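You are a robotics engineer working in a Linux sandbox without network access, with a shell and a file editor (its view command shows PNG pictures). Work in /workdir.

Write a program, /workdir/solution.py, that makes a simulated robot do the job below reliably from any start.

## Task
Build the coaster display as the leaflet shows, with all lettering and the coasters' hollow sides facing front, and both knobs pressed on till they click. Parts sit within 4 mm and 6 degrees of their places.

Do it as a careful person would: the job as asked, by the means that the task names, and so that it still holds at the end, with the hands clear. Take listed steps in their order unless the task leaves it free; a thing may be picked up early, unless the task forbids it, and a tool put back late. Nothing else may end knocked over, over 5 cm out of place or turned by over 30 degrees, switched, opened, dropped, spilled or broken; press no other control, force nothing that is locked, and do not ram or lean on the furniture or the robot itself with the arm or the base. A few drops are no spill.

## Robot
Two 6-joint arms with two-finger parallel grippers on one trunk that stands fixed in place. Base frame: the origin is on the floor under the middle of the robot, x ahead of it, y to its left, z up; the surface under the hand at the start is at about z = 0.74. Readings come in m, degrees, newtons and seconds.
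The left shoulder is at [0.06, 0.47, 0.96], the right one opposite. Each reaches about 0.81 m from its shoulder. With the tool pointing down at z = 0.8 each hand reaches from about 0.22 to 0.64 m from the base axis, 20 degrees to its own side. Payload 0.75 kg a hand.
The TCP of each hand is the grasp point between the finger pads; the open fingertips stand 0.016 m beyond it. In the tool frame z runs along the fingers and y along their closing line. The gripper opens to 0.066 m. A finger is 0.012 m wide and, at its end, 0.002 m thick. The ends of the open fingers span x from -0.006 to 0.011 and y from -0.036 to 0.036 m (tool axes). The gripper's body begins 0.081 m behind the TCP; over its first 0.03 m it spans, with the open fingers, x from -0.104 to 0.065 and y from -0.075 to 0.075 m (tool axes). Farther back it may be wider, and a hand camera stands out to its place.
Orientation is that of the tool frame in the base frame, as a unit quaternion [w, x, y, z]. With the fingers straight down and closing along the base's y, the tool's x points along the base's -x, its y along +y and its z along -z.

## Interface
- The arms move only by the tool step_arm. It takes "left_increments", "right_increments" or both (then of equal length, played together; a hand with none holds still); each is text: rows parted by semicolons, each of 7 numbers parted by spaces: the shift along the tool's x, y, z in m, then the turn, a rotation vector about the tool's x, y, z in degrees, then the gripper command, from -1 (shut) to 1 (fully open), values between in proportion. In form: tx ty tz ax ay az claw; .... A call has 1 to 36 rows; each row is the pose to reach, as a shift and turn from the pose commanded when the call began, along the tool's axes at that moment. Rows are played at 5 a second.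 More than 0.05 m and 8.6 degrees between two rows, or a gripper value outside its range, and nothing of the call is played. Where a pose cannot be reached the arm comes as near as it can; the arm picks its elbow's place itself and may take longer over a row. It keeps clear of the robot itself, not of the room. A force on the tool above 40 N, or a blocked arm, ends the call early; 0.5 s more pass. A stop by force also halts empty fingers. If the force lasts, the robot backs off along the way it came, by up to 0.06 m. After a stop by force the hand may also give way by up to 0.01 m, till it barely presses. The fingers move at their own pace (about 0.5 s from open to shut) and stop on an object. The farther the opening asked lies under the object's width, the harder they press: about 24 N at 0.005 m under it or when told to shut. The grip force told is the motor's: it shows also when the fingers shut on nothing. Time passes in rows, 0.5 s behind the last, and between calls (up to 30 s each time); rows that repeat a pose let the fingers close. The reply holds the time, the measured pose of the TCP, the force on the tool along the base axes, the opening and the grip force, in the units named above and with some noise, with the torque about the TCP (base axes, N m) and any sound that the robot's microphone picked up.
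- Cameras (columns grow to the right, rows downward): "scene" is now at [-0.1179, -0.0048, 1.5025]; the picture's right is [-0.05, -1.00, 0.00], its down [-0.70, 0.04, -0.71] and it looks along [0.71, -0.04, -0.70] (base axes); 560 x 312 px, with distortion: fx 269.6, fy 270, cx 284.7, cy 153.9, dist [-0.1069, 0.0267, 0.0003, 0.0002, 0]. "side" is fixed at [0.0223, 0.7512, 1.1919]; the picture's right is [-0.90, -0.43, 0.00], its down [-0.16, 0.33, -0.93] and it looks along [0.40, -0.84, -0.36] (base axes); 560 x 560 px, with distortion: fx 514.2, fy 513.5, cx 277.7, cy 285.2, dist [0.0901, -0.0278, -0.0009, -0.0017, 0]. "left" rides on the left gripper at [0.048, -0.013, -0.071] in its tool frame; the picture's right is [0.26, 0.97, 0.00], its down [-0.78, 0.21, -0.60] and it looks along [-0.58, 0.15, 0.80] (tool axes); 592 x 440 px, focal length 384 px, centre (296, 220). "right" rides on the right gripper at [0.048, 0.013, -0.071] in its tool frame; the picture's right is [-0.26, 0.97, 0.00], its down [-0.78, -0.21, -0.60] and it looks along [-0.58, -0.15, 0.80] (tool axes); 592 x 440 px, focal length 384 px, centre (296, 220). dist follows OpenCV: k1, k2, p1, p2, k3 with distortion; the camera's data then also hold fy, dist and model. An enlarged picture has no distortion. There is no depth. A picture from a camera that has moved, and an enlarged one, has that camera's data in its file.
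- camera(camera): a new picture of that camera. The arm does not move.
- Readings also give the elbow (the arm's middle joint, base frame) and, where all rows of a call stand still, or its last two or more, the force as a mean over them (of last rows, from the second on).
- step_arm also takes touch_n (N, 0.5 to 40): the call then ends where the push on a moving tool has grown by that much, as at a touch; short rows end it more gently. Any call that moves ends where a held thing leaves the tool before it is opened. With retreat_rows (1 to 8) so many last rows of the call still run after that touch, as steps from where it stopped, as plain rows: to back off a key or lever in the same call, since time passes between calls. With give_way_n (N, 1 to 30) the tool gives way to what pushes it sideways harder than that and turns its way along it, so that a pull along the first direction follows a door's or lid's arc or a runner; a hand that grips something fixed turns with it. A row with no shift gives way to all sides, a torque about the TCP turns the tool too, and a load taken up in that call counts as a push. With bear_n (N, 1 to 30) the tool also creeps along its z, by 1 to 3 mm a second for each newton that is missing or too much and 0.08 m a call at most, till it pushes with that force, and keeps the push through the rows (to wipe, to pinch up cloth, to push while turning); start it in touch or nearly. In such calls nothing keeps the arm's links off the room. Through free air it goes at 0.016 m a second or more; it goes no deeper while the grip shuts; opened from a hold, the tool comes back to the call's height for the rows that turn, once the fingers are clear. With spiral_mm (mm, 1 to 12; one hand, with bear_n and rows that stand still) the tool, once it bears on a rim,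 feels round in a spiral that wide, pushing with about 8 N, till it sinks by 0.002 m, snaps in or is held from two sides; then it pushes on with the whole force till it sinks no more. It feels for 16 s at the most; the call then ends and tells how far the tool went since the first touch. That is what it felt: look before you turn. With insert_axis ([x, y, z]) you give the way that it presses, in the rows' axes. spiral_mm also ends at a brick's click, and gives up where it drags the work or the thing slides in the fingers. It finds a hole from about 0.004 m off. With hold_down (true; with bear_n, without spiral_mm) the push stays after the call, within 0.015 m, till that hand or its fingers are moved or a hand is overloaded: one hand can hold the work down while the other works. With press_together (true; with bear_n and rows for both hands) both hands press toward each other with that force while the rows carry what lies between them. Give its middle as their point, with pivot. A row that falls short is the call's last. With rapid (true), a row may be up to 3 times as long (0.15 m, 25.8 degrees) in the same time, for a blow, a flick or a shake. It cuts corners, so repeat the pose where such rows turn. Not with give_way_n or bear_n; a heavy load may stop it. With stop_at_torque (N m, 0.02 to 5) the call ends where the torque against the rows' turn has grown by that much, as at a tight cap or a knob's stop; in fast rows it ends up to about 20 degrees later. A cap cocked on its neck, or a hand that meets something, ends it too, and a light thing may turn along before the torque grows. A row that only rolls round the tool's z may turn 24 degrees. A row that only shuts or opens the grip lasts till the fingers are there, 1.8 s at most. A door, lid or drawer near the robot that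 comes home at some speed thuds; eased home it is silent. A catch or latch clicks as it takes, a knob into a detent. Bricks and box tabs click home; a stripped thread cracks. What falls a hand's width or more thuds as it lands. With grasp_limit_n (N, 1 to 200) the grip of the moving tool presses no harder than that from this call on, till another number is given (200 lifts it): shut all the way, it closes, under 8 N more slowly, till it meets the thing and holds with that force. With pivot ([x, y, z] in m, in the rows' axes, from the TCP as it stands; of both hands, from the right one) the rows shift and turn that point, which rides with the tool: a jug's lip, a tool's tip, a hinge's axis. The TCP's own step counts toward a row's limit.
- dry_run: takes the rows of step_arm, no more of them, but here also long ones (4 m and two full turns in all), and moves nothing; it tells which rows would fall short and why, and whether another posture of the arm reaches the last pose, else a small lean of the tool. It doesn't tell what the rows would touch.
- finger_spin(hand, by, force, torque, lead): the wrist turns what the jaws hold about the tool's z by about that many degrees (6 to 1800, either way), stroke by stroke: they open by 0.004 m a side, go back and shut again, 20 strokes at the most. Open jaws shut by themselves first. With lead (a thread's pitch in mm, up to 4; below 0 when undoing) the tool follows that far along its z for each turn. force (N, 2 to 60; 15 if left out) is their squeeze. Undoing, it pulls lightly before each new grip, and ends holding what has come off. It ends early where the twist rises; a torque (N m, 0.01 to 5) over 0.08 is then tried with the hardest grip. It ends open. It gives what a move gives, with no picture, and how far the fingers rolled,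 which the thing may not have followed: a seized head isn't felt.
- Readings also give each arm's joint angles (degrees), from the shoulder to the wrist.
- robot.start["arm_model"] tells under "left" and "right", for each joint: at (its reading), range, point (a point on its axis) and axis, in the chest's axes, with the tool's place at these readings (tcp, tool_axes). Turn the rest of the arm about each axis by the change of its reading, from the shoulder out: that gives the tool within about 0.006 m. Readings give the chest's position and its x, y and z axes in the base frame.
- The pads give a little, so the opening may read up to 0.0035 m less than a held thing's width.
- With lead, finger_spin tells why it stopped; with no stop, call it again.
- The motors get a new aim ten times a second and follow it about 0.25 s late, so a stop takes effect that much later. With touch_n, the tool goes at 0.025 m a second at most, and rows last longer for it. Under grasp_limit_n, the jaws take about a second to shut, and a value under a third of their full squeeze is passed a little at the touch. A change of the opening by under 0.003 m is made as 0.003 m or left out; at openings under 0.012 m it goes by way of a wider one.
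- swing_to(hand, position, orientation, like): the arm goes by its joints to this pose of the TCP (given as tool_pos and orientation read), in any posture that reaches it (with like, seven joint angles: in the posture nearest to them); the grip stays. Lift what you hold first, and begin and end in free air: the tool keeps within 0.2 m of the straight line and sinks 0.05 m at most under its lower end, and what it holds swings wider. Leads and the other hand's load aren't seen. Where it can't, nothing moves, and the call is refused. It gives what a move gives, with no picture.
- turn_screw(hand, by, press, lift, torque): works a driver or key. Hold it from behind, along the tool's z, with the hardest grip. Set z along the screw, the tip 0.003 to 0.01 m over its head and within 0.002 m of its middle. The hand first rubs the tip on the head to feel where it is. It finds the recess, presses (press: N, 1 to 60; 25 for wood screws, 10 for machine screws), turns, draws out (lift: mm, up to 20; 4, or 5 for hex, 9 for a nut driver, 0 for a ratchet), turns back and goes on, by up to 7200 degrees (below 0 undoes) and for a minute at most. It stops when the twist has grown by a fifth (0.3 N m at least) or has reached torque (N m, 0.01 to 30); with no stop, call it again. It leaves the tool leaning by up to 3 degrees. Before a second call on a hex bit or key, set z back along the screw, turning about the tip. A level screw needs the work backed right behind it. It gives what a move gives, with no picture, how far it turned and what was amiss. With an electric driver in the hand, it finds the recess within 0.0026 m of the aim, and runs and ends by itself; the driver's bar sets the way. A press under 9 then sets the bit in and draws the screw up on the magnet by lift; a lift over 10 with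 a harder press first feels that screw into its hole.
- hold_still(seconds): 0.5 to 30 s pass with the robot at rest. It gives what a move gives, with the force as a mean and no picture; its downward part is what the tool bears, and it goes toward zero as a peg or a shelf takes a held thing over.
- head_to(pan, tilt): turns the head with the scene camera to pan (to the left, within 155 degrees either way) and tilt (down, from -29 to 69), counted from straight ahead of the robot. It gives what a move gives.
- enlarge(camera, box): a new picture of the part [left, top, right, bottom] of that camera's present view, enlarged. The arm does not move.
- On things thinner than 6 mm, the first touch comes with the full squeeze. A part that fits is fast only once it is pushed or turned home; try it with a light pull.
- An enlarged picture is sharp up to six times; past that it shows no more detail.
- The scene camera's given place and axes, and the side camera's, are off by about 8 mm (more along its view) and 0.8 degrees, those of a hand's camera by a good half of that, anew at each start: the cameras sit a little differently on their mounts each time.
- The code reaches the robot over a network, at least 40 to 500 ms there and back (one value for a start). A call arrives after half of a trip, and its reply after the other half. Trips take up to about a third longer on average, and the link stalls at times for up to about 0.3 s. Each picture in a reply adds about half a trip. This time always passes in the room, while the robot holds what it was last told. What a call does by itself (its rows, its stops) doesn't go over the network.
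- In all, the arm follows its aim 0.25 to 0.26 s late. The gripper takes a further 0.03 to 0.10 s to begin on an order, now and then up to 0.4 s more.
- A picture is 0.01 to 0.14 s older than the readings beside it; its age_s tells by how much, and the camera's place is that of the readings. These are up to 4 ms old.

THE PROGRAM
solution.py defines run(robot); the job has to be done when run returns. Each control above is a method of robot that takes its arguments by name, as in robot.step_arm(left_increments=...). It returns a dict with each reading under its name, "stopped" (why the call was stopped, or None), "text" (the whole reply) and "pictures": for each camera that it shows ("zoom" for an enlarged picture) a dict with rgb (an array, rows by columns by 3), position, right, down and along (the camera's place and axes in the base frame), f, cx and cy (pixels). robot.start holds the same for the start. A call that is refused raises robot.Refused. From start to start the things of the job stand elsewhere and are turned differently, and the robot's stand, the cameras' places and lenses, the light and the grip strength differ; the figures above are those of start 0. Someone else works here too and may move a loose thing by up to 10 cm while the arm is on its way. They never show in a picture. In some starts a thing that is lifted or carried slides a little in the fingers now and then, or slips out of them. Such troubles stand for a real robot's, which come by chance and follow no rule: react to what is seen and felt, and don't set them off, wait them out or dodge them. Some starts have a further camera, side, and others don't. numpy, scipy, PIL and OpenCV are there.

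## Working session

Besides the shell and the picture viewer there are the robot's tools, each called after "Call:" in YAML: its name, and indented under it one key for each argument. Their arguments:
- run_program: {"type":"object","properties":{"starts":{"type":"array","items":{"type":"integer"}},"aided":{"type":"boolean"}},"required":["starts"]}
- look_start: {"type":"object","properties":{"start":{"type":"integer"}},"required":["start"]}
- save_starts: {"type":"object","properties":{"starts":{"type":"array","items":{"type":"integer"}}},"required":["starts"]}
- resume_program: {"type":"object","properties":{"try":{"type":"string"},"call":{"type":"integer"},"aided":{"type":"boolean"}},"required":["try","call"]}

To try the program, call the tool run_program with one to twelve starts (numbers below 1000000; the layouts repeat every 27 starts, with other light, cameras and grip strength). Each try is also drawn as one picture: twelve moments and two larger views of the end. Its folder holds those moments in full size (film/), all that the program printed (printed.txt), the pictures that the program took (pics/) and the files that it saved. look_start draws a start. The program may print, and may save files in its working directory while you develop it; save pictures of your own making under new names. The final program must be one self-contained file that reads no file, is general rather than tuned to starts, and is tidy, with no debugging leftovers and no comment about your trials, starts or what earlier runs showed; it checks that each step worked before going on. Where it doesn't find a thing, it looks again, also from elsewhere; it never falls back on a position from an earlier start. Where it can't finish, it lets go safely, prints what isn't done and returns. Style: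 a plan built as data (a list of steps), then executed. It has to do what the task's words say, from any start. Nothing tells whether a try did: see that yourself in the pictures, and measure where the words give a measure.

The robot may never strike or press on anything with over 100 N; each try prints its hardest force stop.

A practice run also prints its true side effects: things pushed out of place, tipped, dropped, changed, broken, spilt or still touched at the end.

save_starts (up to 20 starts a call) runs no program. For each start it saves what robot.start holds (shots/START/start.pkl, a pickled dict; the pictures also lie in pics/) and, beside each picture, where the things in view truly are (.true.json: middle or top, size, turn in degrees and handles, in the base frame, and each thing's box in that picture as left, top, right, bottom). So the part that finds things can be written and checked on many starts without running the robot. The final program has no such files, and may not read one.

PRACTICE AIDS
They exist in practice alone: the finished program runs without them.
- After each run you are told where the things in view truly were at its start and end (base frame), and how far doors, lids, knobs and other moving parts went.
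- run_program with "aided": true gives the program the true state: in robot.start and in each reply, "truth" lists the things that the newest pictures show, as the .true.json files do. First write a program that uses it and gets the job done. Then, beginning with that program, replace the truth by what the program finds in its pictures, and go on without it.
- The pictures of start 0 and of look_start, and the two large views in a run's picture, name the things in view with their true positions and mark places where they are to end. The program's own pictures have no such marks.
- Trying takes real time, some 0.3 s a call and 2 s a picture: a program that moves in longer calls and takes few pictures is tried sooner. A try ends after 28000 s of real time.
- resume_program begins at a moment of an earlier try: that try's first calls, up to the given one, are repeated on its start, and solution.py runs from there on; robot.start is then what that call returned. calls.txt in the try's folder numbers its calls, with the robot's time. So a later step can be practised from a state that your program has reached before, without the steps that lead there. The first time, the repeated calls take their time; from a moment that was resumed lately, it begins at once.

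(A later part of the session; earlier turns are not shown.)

```bash
cd /workdir; cp -r src /tmp/src_027; sed -n '/^red coaster/,/Trouble/p' runs/027_start69/log.txt | grep -v follow | cut -c1-120 | head -48
```

```text
red coaster right 0.14 715
   look 80 red coaster 0.93 part [ 0.98 -0.69  0.08  0.   -0.11 -0.18] arm [ 0.87 -0.11  0.35]
  grip 0.0064 [-0.51  0.47 -0.33  0.09 -0.03 -0.05]
   look 81 red coaster 0.98 part [ 0.44 -0.12  0.55 -0.12  0.44  0.56] arm [0.63 0.1  0.13]
   look 82 red coaster 0.83 part [ 0.29 -0.49 -0.98 -0.09 -0.37  0.03] arm [0.41 0.15 0.21]
   look 83 red coaster 0.82 part [ 0.14 -0.01  2.89  0.06  1.56  0.69] arm [ 1.01 -0.11  1.35]
   entry [ 2.01 -0.35 21.09 -0.16 -0.02  0.18] [ 1.1 -0.1  0.6]
   18 [ 2.28 -0.94 19.85 -0.06 -0.25 -0.  ] [1.2 0.8 7.9]
   15 [ 2.84  0.09 19.77  0.27 -0.49 -0.04] [-0.3 -1.4 10. ]
   wiggle [ 1.4   3.08 19.06  0.5  -0.62  0.45] [-1.4 -1.5  6.4]
   wiggle [ 1.53  2.31 19.36  0.56 -0.57  0.29] [-1.2 -0.3  5.9]
   wiggle [ 1.85  2.03 19.36  0.52 -0.62  0.13] [-1.8 -1.1  6. ]
   wiggle [ 1.57  1.99 19.26  0.53 -0.56  0.27] [-0.7 -0.1  6.7]
   wiggle [ 2.37  0.02 19.27  0.35 -0.49  0.11] [-1.8 -3.2  7.6]
   look 84 red coaster 0.81 part [ 0.4  -2.42  1.27  0.11  0.02 -0.29] arm [ 0.61 -0.86  0.22]
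   seen [ 2.72 -2.43 20.53  0.46 -0.47 -0.21] [-1.8 -3.2  7.6]
   look 85 red coaster 0.81 part [ 0.82 -0.17  2.34  0.04 -0.44  0.29] arm [0.53 0.06 1.59]
   look 86 red coaster 0.75 part [ 0.67 -0.19  0.86  0.03  0.29 -0.13] arm [0.81 0.04 0.59]
   entry [ 0.53 -0.36 21.48 -0.1   0.14  0.23] [0.  0.1 0.5]
   18 [ 0.97  0.59 20.81  0.24  0.02  0.12] [-0.9 -0.4  9.9]
   wiggle [ 0.81  0.77 20.79  0.3  -0.31  0.22] [0.2 1.3 9. ]
   wiggle [ 0.44  1.02 20.79  0.31 -0.28  0.16] [ 0.3 -0.5  7. ]
   wiggle [ 1.23  0.76 20.68  0.38 -0.34  0.07] [0.3 0.8 9.3]
   wiggle [ 0.76  0.86 20.59  0.39 -0.38  0.13] [-3.  -1.8  5.3]
   wiggle [ 1.45 -0.04 20.48  0.3  -0.36 -0.05] [-1.5 -0.7  8.2]
   look 87 red coaster 0.79 part [ 0.86 -0.14  0.39  0.16 -0.13 -0.08] arm [ 0.87 -0.33  0.51]
   seen [ 2.2  -0.2  20.87  0.47 -0.49 -0.13] [-1.5 -0.7  8.2]
   look 88 red coaster 0.81 part [ 1.36 -0.02  1.74  0.09 -0.46  0.06] arm [1.03 0.21 1.53]
   look 89 red coaster 0.80 part [ 0.62 -0.96 -0.02 -0.02  0.34 -0.04] arm [ 1.01 -0.47  0.67]
   entry [ 4.1  -0.89 21.95 -0.06  0.15 -0.  ] [1.7 0.3 0.3]
   18 [ 4.26 -0.26 19.84 -0.05  0.06 -0.16] [ 1.4 -0.1  3.9]
   15 [ 4.82  0.07 19.69  0.18 -0.33 -0.09] [-0.5 -0.2 12. ]
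   wiggle [ 3.99  0.48 19.68  0.31 -0.26  0.13] [-2.2 -3.1  6.3]
   wiggle [ 3.7   0.98 19.74  0.33 -0.4   0.19] [-2.1 -2.2  5.7]
   wiggle [ 3.66  1.08 19.72  0.43 -0.48  0.1 ] [-3.  -3.2  7.3]
   wiggle [ 3.36  1.64 19.62  0.61 -0.34  0.13] [-1.6 -1.5  5.4]
   wiggle [ 3.53  1.14 19.45  0.4  -0.31 -0.07] [-3.4 -2.6  7.6]
   look 90 red coaster 0.71 part [ 1.11 -0.38  2.11  0.08  0.04  0.19] arm [ 1.12 -0.39  0.86]
   seen [ 4.56  0.73 21.57  0.48 -0.27  0.11] [-3.4 -2.6  7.6]
   look 91 red coaster 0.76 part [ 0.49 -0.32  1.09 -0.06 -0.57  0.16] arm [0.26 0.05 0.39]
   look 92 red coaster 0.73 part [ 0.87 -0.02  0.95  0.24  0.54 -0.35] arm [ 1.14 -0.08  1.46]
   entry [-1.84 -0.07 21.5   0.28  0.02 -0.16] [-0.5  0.1  1.7]
   18 [-1.37  0.22 21.38  0.32 -0.14 -0.09] [-0.8 -0.7  9. ]
   wiggle [-0.87  0.57 21.37  0.34 -0.49 -0.14] [-2.7 -2.8  5.1]
   wiggle [-0.57  0.62 21.35  0.42 -0.48 -0.06] [-0.7 -0.7  6.3]
   wiggle [-0.38  0.51 21.31  0.41 -0.48 -0.08] [-0.7 -1.4  6.7]
   wiggle [-0.09  0.67 21.49  0.53 -0.61 -0.08] [0.3 0.5 7.4]
   wiggle [-0.3  -0.38 21.13  0.3  -0.6  -0.09] [-1.2 -2.   6. ]
```

```bash
cd /workdir; wc -l src/*.py; cat src/10_geometry.py src/20_kit.py
```

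```text
  193 src/10_geometry.py
  113 src/20_kit.py
  265 src/30_vision.py
  307 src/40_arm.py
  302 src/50_bench.py
  151 src/60_paths.py
  110 src/70_choice.py
  277 src/80_skills.py
  228 src/90_plan.py
 1946 total
"""Builds the coaster display with two soft arms, a head camera and two hand cameras.

The program keeps a model of the bench: each thing is a few convex solids with a
pose.  Poses are found, and kept up to date, by fitting the solids' outlines to
the pictures.  The same fit calibrates the head camera and the arms.  Grasps and
paths are chosen in the model.  PLAN, at the end of the file, lists the steps.
"""
import itertools
from dataclasses import dataclass

import cv2
import numpy as np
from scipy.ndimage import gaussian_filter1d
from scipy.optimize import least_squares
from scipy.spatial import ConvexHull
from scipy.spatial.transform import Rotation

MM = 0.001
DEG = np.pi / 180
X, Y, Z = np.eye(3)
inv = np.linalg.inv


class Failed(Exception):
    """A step, or one try at it, did not work."""


# ---------------------------------------------------------------------------
# Poses and solids
# ---------------------------------------------------------------------------

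def norm(v, **options):
    return np.linalg.norm(v, axis=-1, **options)


def unit(v):
    return v / (norm(v, keepdims=True) + 1e-12)


def pose(shift=(0, 0, 0), turn=(0, 0, 0)):
    """4x4 poses from shifts and rotation vectors, which may be arrays of them."""
    shift, turn = np.broadcast_arrays(np.array(shift, float), np.array(turn, float))
    T = np.zeros(shift.shape[:-1] + (4, 4))
    matrices = Rotation.from_rotvec(turn.reshape(-1, 3).copy()).as_matrix()
    T[..., :3, :3] = matrices.reshape(shift.shape + (3,))
    T[..., :3, 3] = shift
    T[..., 3, 3] = 1
    return T


def at(x=0.0, y=0.0, z=0.0, yaw=0.0):
    """An upright pose, from millimetres and degrees."""
    return pose(np.array([x, y, z]) * MM, Z * yaw * DEG)


def twist(T):
    """The shift and the rotation vector of poses, as six numbers each."""
    turn = Rotation.from_matrix(T[..., :3, :3].reshape(-1, 3, 3)).as_rotvec()
    return np.concatenate([T[..., :3, 3], turn.reshape(T.shape[:-2] + (3,))], -1)


def untwist(t):
    return pose(t[..., :3], t[..., 3:])


def carry(T, points):
    """Points moved by a pose, or by each of several poses."""
    return points @ np.swapaxes(T[..., :3, :3], -1, -2) + T[..., None, :3, 3]


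def shifted(T, by):
    return pose(by) @ T


def between(A, B, shares):
    """Poses on the straight way from A to B."""
    return A @ untwist(np.multiply.outer(shares, twist(inv(A) @ B)))


def heading(T):
    return np.arctan2(T[1, 0] - T[0, 1], T[0, 0] + T[1, 1])


def grid(*axes):
    return np.array(list(itertools.product(*axes)), float)


def span(limit, step):
    """Values from -limit to limit, zero among them."""
    count = int(limit / step + 1e-6)
    return np.arange(-count, count + 1) * step


def block(xs, ys, zs, bevel=0.0):
    """Corners of a box with bevelled edges; all solids are given in millimetres."""
    corners = grid(xs, ys, zs)
    inward = np.sign(corners.mean(0) - corners) * bevel
    return np.unique(np.vstack([corners + inward * (1 - axis) for axis in (X, Y, Z)]), axis=0)


def ring(radius, z, x=0.0, y=0.0, sides=20):
    angle = np.arange(sides) * 2 * np.pi / sides
    radius = radius * 3 / (2 + np.cos(np.pi / sides))
    return np.column_stack([x + radius * np.cos(angle), y + radius * np.sin(angle), 0 * angle + z])


def lathe(profile, **options):
    return np.vstack([ring(radius, z, **options) for radius, z in profile])


def patch(x, y, depth, width, z):
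    corners = np.array([[-1, -1, 0], [1, -1, 0], [1, 1, 0], [-1, 1, 0]])
    return corners * [depth / 2, width / 2, 0] + [x, y, z]


class Shape:
    """Convex solids and flat marks on them, each with the name of its paint."""

    def __init__(self, solids, marks=()):
        self.solids, self.marks = ([points * MM for _, points in some] for some in (solids, marks))
        self.points, self.hulls, edges = np.vstack(self.solids), [], []
        for paint, points in solids:
            points = points * MM
            hull = ConvexHull(points)
            middle = (points.min(0) + points.max(0)) / 2
            planes = np.unique(hull.equations.round(6), axis=0)
            self.hulls.append((planes, middle, norm(points - middle).max()))
            normals = hull.equations[:, :3]
            for face, corners in enumerate(hull.simplices):
                for corner, other in enumerate(hull.neighbors[face]):
                    if paint and other > face and normals[face] @ normals[other] < 0.99999:
                        a, b = points[np.delete(corners, corner)]
                        edges.append((a, b, normals[face], normals[other],
                                      unit(normals[face] + normals[other]), paint, False))
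        for paint, points in marks:
            normal = unit(np.cross(points[1] - points[0], points[2] - points[1]))
            for a, b in zip(points * MM, np.roll(points, -1, 0) * MM):
                edges.append((a, b, normal, normal, unit(np.cross(b - a, normal)), paint, True))
        if edges:
            self.a, self.b, self.face, self.other, self.out, self.paint, self.mark = map(
                np.array, zip(*edges))
        self.middle = (self.points.min(0) + self.points.max(0)) / 2
        self.radius = norm(self.points - self.middle).max()


@dataclass(eq=False)
class Body:
    """A thing in the model; base is the body that it rests on."""
    shape: Shape
    T: np.ndarray
    name: str = ""
    kind: str = ""
    base: "Body" = None

    @property
    def middle(self):
        return carry(self.T, self.shape.middle[None])[0]

    @property
    def points(self):
        return carry(self.T, self.shape.points)


def hidden(eye, points, bodies):
    """Which of the points the bodies hide from the eye."""
    covered = np.zeros(len(points), bool)
    for body in bodies:
        back = inv(body.T)
        origin = carry(back, eye[None])[0]
        rays = carry(back, points) - origin
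        lengths = (rays * rays).sum(1)
        for planes, middle, radius in body.shape.hulls:
            nearest = origin + np.clip(rays @ (middle - origin) / lengths, 0, 1)[:, None] * rays
            near = np.flatnonzero((norm(nearest - middle) < radius) & ~covered)
            if len(near):
                slope = rays[near] @ planes[:, :3].T + 1e-15
                cut = -(planes[:, :3] @ origin + planes[:, 3] + 0.4 * MM) / slope
                enter = np.where(slope < 0, cut, 0).max(1, initial=0)
                covered[near] = enter < np.where(slope > 0, cut, 1).min(1, initial=1)
    return covered


def clearance(points, radii, bodies, enough=0.04):
    """Least gap between the bodies and each row of balls (points: rows x balls x 3)."""
    gap = np.full(points.shape[:2], enough)
    for body in bodies:
        rows, balls = np.nonzero(norm(points - body.middle) < body.shape.radius + radii + enough)
        if len(rows):
            local = carry(inv(body.T), points[rows, balls])
            for planes, _, _ in body.shape.hulls:
                distance = (local @ planes[:, :3].T + planes[:, 3]).max(1) - radii[balls]
                gap[rows, balls] = np.minimum(gap[rows, balls], distance)
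    return gap.min(1)


# ---------------------------------------------------------------------------
# The kit.  Each part's x axis points away from its front, its z axis up.
# ---------------------------------------------------------------------------

TABLE_TOP = 0.740
BOARD_THICKNESS, BOARD_HALF = 9, (170, 400)
COLOURS = ("purple", "blue", "green", "yellow", "orange", "red")
SIDES = {"left": 1, "right": -1}


def coaster_shape(colour):
    disc = lathe([(49, -5), (50, -3.8), (50, 3.8), (49, 5)], sides=40)
    return Shape([(colour, disc[:, [2, 0, 1]])])


def tile_shape(colour):
    return Shape([(colour, block((-3, 3), (-25, 25), (0, 42), 0.8))])


BOARD = Shape(
    [(None, block((-170, 170), (-400, 400), (-BOARD_THICKNESS, 0))),
     ("wood", block((-150, 150), (-375.5, -255), (0, 17), 0.8)),
     ("wood", block((95, 135), (245, 365), (0, 17), 0.8)),
     ("wood", block((-145, -45), (269.5, 340.5), (0, 17), 0.8))],
    [("grey", patch(0, 0, 339, 799, 0))])
PLINTH = Shape(
    [("stone", block((-65, 65), (-200, 200), (-32, 0), 0.8))]
    + [("brass", lathe([(4, 0), (4, 12), (2, 14)], x=38, y=y, sides=12)) for y in (53, -53)],
    [("hole", ring(10.8, 0, 38, y)) for y in (180, -180)]
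    + [("hole", patch(-11, y, 15.7, 84, 0)) for y in (106, 0, -106)]
    + [("hole", patch(-47, y, 11.8, 56, 0)) for y in (53, -53)])
RISER = Shape([("wood", block((-20, 20), (-160, 160), (0, 45), 0.9))])
SIGN = Shape([("teal", block((-10, 10), (-194, 194), (0, 40), 0.8))])
POST = Shape([("wood", lathe([(7.9, 0), (7.9, 154)])),
              ("brass", lathe([(3.9, 154), (3.9, 202), (2, 204)], sides=12))])
KNOB = Shape([("pink", lathe([(7.6, 0), (12.2, 5.3), (12.5, 16.2), (11, 21.1), (8.2, 24.6), (3.6, 27)]))])

PLINTH_HEIGHT, FEET = 42, 42        # its feet bear that far before and behind its middle
COASTER_RACK = [at(-135 + 54 * n, -304.5 if n % 2 else -320.3, 50.6) for n in range(6)]
TILE_RACK = [at(x, 305, 4) for x in (-65, -125)]
POST_STAND = [at(115, y, 0.5) for y in (270, 340)]

# Where the leaflet puts each part, seen from the middle of the plinth's top.
SEATS = {
    "riser": at(38, 0, 0),
    "post 1": at(38, -180, -22),
    "post 2": at(38, 180, -22),
    "black tile": at(-47, 53, -12),
    "white tile": at(-47, -53, -12),
    "purple coaster": at(38, 106, 77),
    "blue coaster": at(38, 0, 77),
    "green coaster": at(38, -106, 77),
    "yellow coaster": at(-11, 106, 32),
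    "orange coaster": at(-11, 0, 32),
    "red coaster": at(-11, -106, 32),
    "sign": at(38, 0, 132),
    "knob 1": at(38, -180, 172),
    "knob 2": at(38, 180, 172),
}

FINGERS_DOWN = pose(turn=np.pi * unit(X + Y))


def grasps(points, tilts):
    """Tool poses on a part that close along its x, tilted about it, either way round."""
    return np.array([at(*point) @ pose(turn=X * tilt * DEG) @ FINGERS_DOWN @ at(yaw=roll)
                     for point in points for tilt in tilts for roll in (0, 180)])


def spins(axis, step):
    return pose(turn=np.outer(np.arange(0, 360, step) * DEG, axis))


@dataclass
class Kind:
    """How parts of one kind are handled; lengths in millimetres."""
    width: float            # between the fingers
    grasps: np.ndarray
    turns: np.ndarray       # the turns that leave the part looking the same
    sink: float             # how far it goes down from first touch to its seat
    slack: float = 9        # between each open finger and the part
    axis: np.ndarray = 0.0  # about which it is round
    shallow: float = 0.0    # the cost of each millimetre by which a grasp is higher than the first

    @property
    def holds(self):
        return self.turns[None] @ self.grasps[:, None]

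    @property
    def gap(self):
        return (self.width + 2 * self.slack) * MM


# A coaster is held by its rim on one side and by its back on the other, so it leans in the pads.
COASTER_GRASPS = at(z=41) @ pose(turn=-Y * 4 * DEG) @ grasps([(0, 0, 0)], [0])
POST_GRASPS = np.vstack([grasps([(0, 0, 140)], range(30, 101, 10)),
                         grasps([(0, 0, 100), (0, 0, 120)], range(60, 101, 10))])
KINDS = {
    "riser": Kind(40, grasps([(0, 0, 38), (0, 0, 49)], span(35, 5)), spins(Z, 180), 14, 5, shallow=0.1),
    "sign": Kind(20, grasps([(0, 0, 34), (0, 0, 44)], span(35, 5)), spins(Z, 360), 50, 5, shallow=0.1),
    "post": Kind(16, POST_GRASPS, spins(Z, 10), 22, axis=Z),
    "tile": Kind(6, grasps([(0, 0, 42)], span(45, 5)), spins(Z, 360), 12),
    "coaster": Kind(10, COASTER_GRASPS, spins(X, 5), 18, 7, axis=X),
    "knob": Kind(25, grasps([(0, 0, 14)], range(0, 51, 10)) @ at(z=-8), spins(Z, 15), 10, axis=Z),
}
# The plinth is held by a pin, or by the wall between a coaster slot and its front.
HANDLES = [
    Kind(8, at(z=9) @ grasps([(0, 0, 0)], range(0, 61, 10)) @ at(z=-12),
         np.vstack([at(38, y) @ spins(Z, 10) for y in (53, -53)]), 0),
    Kind(48, grasps([(-41, y, 8) for y in (120, -120)], span(45, 5)), spins(Z, 360), 0, 3),
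]
```

```bash
cd /workdir; cat src/30_vision.py
```

```text
# ---------------------------------------------------------------------------
# Vision: outlines of the solids, fitted to pictures
# ---------------------------------------------------------------------------

# Paint: its hue and how far that strays (degrees), then the ranges of its saturation,
# of its brightness, and of its brightness against that of its surroundings.
ANY = (0.0, 9.0)
PAINTS = {
    "purple": (275, 22, (0.22, 1.0), (0.15, 9), ANY),
    "blue": (220, 18, (0.30, 1.0), (0.15, 9), ANY),
    "green": (132, 20, (0.22, 1.0), (0.25, 9), ANY),
    "yellow": (53, 10, (0.22, 1.0), (0.30, 9), ANY),
    "orange": (24, 7, (0.42, 1.0), (0.30, 9), ANY),
    "red": (358, 9, (0.28, 1.0), (0.20, 9), ANY),
    "pink": (342, 16, (0.15, 0.55), (0.35, 9), ANY),
    "teal": (170, 18, (0.30, 1.0), (0.08, 0.7), ANY),
    "wood": (33, 9, (0.25, 0.80), (0.20, 9), ANY),
    "brass": (43, 10, (0.45, 1.0), (0.15, 9), ANY),
    "grey": (0, 180, (0.0, 0.22), (0.28, 0.8), (0, 1.05)),
    "stone": (0, 180, (0.0, 0.55), (0.55, 9), (0.98, 9)),
    "white": (0, 180, (0.0, 0.16), (0.60, 9), (1.0, 9)),
    "black": (0, 180, (0.0, 0.40), (0.0, 0.45), (0, 0.88)),
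    "hole": (0, 180, (0.0, 1.0), (0.0, 0.55), (0, 0.75)),
}


def within(value, low, high, soft):
    return np.clip(1 + np.minimum(value - low, high - value) / soft, 0, 1)


def white_of(rgb):
    """The colour of white in a picture that shows mostly table, board and walls."""
    pixels = cv2.blur(rgb.astype("f4"), (5, 5))[::3, ::3].reshape(-1, 3) + 1
    level = pixels.mean(1)
    bright = pixels[level > np.percentile(level, 55)]
    return np.median(bright / bright.mean(1, keepdims=True), 0) * np.percentile(level, 80)


def paint_maps(image):
    """For each paint, how much each pixel looks like it, from 0 to 255."""
    hue, saturation, value = cv2.split(cv2.cvtColor(cv2.GaussianBlur(image, (0, 0), 0.8), cv2.COLOR_RGB2HSV))
    tones = saturation, value, value / (cv2.blur(value, (31, 31)) + 0.01)
    maps = {}
    for paint, (middle, stray, *ranges) in PAINTS.items():
        like = 255 * within(180 - abs(abs(hue - middle) - 180), -stray, stray, stray * 0.7)
        for tone, limits in zip(tones, ranges):
            like *= within(tone, *limits, 0.1)
        maps[paint] = like.astype(np.uint8)
    return maps


def stated_pose(picture):
    u, _, v = np.linalg.svd(np.column_stack([picture[k] for k in ("right", "down", "along")]))
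    T = pose(picture["position"])
    T[:3, :3] = u @ v
    return T


class View:
    """An undistorted picture and the pose T of its camera."""

    def __init__(self, picture, T, white):
        self.T, self.rgb, self.white = T, picture["rgb"], white
        self.focal = picture["f"]
        self.centre = np.array([picture["cx"], picture["cy"]]) - 0.5
        self.size = np.array(self.rgb.shape[1::-1])
        self.maps, self.blind = paint_maps((self.rgb / white).astype("f4")), {}
        self.q = self.covariance = None

    def colours(self, pixels):
        return read_at(self.rgb, pixels) / self.white

    def likeness(self, paint, pixels):
        """How much a table of places looks like the paint, from 0 to 1."""
        return read_at(self.maps[paint], pixels) / np.float32(255)

    def project(self, points):
        local = (points - self.T[:3, 3]) @ self.T[:3, :3]
        depth = np.maximum(local[..., 2], 1e-3)
        return self.focal * local[..., :2] / depth[..., None] + self.centre, depth

    def shows(self, points):
        pixels, depth = self.project(points)
        return (depth > 0.02) & (pixels > 3).all(-1) & (pixels < self.size - 4).all(-1)

    def blot(self, paint, points):
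        """Makes the view blind to a paint within the outline of some points, where it would mislead."""
        outline = cv2.convexHull(self.project(points)[0].round().astype(np.int32))
        blind = self.blind.setdefault(paint, np.zeros_like(self.maps[paint]))
        cv2.fillConvexPoly(blind, outline, 1)
        cv2.polylines(blind, [outline], True, 1, 5)
        self.maps[paint][blind > 0] = 0


def read_at(image, pixels):
    """Values at a table of pixel places; zero outside the picture."""
    return cv2.remap(image, pixels.astype("f4"), None, cv2.INTER_LINEAR)


class Outline:
    """Points along those edges of a body that a view should show."""

    def __init__(self, view, body, scene=(), gap=5):
        self.view, self.body = view, body
        shape, eye = body.shape, view.T[:3, 3]
        sight = carry(inv(body.T), eye[None]) - (shape.a + shape.b) / 2
        facing, other = ((unit(sight) * face).sum(1) for face in (shape.face, shape.other))
        edges = np.flatnonzero(((facing > 0) != (other > 0)) | (shape.mark & (facing > 0.2)))
        along = (shape.b - shape.a)[edges]
        length = norm(np.cross(along, unit(sight[edges]))) / np.maximum(norm(sight[edges]), 0.1)
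        ends = np.cumsum(np.minimum(length * view.focal / gap, 200))
        marks = np.arange(0.5, ends[-1])
        index = np.searchsorted(ends, marks)
        starts = np.r_[0, ends[:-1]][index]
        share = (marks - starts) / (ends[index] - starts)
        points = shape.a[edges[index]] + share[:, None] * along[index]
        seen = view.shows(carry(body.T, points))
        seen[seen] = ~hidden(eye, carry(body.T, points[seen]), {body, *scene})
        if seen.any() and shape.paint[0] in view.blind:
            seen &= read_at(view.blind[shape.paint[0]], view.project(carry(body.T, points))[0][None])[0] == 0
        self.share_seen = seen.mean() if len(seen) else 0.0
        self.points, index = points[seen], index[seen]
        self.paint = shape.paint[edges[index]]
        pixels = self.pixels(body.T)
        tangent = self.pixels(body.T, unit(along[index]) * 1e-4) - pixels
        outward = self.pixels(body.T, shape.out[edges[index]] * 1e-4) - pixels
        normal = unit(tangent[:, ::-1] * [1, -1])
        self.normals = normal * np.sign((normal * outward).sum(1, keepdims=True))

    def __len__(self):
        return len(self.points)

    def pixels(self, T, offset=0.0):
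        return self.view.project(carry(T, self.points + offset))[0]

    def likeness(self, pixels):
        """How like its own paint each point is, at a table of places (rows x points)."""
        values = np.zeros(pixels.shape[:2], "f4")
        for paint in set(self.paint):
            mine = self.paint == paint
            values[:, mine] = self.view.likeness(paint, pixels[:, mine])
        return values

    def contrast(self, poses, width):
        """For each pose of the body, the sum of paint inside less paint outside the outline."""
        sums = []
        for first in range(0, len(poses), 2000):
            pixels = self.pixels(poses[first:first + 2000])
            inside = self.likeness(pixels - width * self.normals)
            sums.append((inside * (1 - 0.8 * self.likeness(pixels + width * self.normals))).sum(1))
        return np.concatenate(sums)

    def edges(self, reach):
        """Offset (px) of the likeliest edge along each normal, and a weight for it."""
        view, normals = self.view, self.normals
        steps = span(reach + 5, 0.5)
        pixels = self.pixels(self.body.T) + steps[:, None, None] * normals
        colours = sum(view.colours(pixels + side * normals[:, ::-1] * [1, -1])
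                      for side in (-1.2, 0, 1.2)) / 3
        slope = norm(gaussian_filter1d(colours, 1.6, axis=0, order=1))
        paint = self.likeness(pixels)
        inside = np.maximum(np.roll(paint, 4, 0), np.roll(paint, 7, 0))
        outside = np.minimum(np.roll(paint, -4, 0), np.roll(paint, -7, 0))
        before, after = np.roll(slope, 1, 0), np.roll(slope, -1, 0)
        weight = ((slope > before) & (slope >= after)) * np.clip(slope / 0.03 - 0.2, 0, 1)
        weight *= inside * (1 - 0.8 * outside) * (abs(steps) <= reach)[:, None]
        nearness = np.exp(-(steps / reach) ** 2)[:, None]
        best = (weight * nearness * slope ** 0.3).argmax(0), np.arange(len(self))
        curve = np.minimum(before[best] - 2 * slope[best] + after[best], -1e-9)
        fine = np.clip(0.25 * (before[best] - after[best]) / curve, -0.5, 0.5)
        return steps[best[0]] + fine, weight[best]

    def gradient(self):
        """The points in the world, and how a shift of each moves it along its normal (px/m)."""
        world = carry(self.body.T, self.points)
        local = carry(inv(self.view.T), world)
        sideways = (self.normals * local[:, :2]).sum(1) / local[:, 2]
        gradient = np.column_stack([self.normals, -sideways]) * self.view.focal / local[:, 2:]
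        return world, gradient @ self.view.T[:3, :3].T


def outlines(views, bodies, scene, gap=5):
    found = (Outline(view, body, scene, gap) for view in views for body in bodies)
    return [outline for outline in found if len(outline) >= 4]


class Free:
    """An unknown motion that some views and bodies share, with its spread (mm, degrees)."""

    def __init__(self, members, frame, shift, turn):
        self.members, self.frame = list(members), frame.copy()
        self.spread = np.r_[np.ones(3) * shift * MM, np.ones(3) * turn * DEG] + 1e-7
        self.moved = np.zeros(6)

    def move(self, step):
        motion = self.frame @ untwist(step) @ inv(self.frame)
        for member in self.members:
            member.T = motion @ member.T
        self.moved += step

    def columns(self, world, gradient):
        axes = self.frame[:3, :3]
        return np.hstack([gradient @ axes, np.cross(world - self.frame[:3, 3], gradient) @ axes])


def fit(views, bodies, scene, frees, reach=8):
    """Moves the frees till the bodies' outlines lie on the edges in the views.

    Returns the covariance of the frees' motions.
    """
    prior = np.concatenate([free.spread for free in frees]) ** -2.0
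    for turn, reach in enumerate(np.geomspace(reach, 2.5, 6)):
        if turn % 3 == 0:
            lines = outlines(views, bodies, scene)
        rows, offsets, weights = [np.zeros((0, len(prior)))], [[]], [[]]
        for line in lines:
            world, gradient = line.gradient()
            offset, weight = line.edges(reach * max(1, np.median(norm(gradient)) * MM / 3))
            rows.append(np.hstack([
                free.columns(world, gradient)
                * ((line.body in free.members) - (line.view in free.members)) for free in frees]))
            noise = 0.5 ** 2 + (0.3 * MM * norm(gradient)) ** 2
            offsets.append(offset)
            weights.append(weight / noise * min(1, 30 / len(line)))
        J, offset, weight = np.vstack(rows), np.concatenate(offsets), np.concatenate(weights)
        pull = prior * np.concatenate([free.moved for free in frees])
        step = np.zeros(len(prior))
        for softness in (1.0, 0.5, 0.3, 0.3):
            trust = weight / (1 + ((offset - J @ step) / (softness * reach)) ** 2) ** 2
            information = J.T @ (J * trust[:, None]) + np.diag(prior)
            step = np.linalg.solve(information, J.T @ (trust * offset) - pull)
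        for free, part in zip(frees, step.reshape(-1, 6)):
            free.move(part)
    return inv(information)


def matches(views, body, scene):
    """How many points of a body's visible outline lie on edges of its paint, and how many there are."""
    good = count = 0
    for line in outlines(views, [body], scene, 3):
        slack = 1.0 + 0.7 * MM * norm(line.gradient()[1])
        offset, weight = line.edges(slack.max() + 1)
        good += (np.minimum(2 * weight, 1) * (abs(offset) < slack)).sum()
        count += len(line)
    return good, max(count, 8)


def agreement(views, body, scene):
    good, count = matches(views, body, scene)
    return good / count


def sweep(views, bodies, scene, motions, width=2.0):
    """The best of some motions (in the world) for bodies that move together, and its score."""
    lines = outlines(views, bodies, scene, 6)
    score = sum(line.contrast(motions @ line.body.T, width) for line in lines) + np.zeros(len(motions))
    return motions[score.argmax()], score.max() / max(8, sum(map(len, lines)))


def flat_motions(centre, reach, step, turn=0.0, turn_step=1.0):
    """Level shifts (mm) and turns (degrees) about a point."""
    table = grid(span(reach[0], step), span(reach[1], step), span(turn, turn_step))
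    return pose(centre + table * [MM, MM, 0], table * Z * DEG) @ pose(-centre)
```

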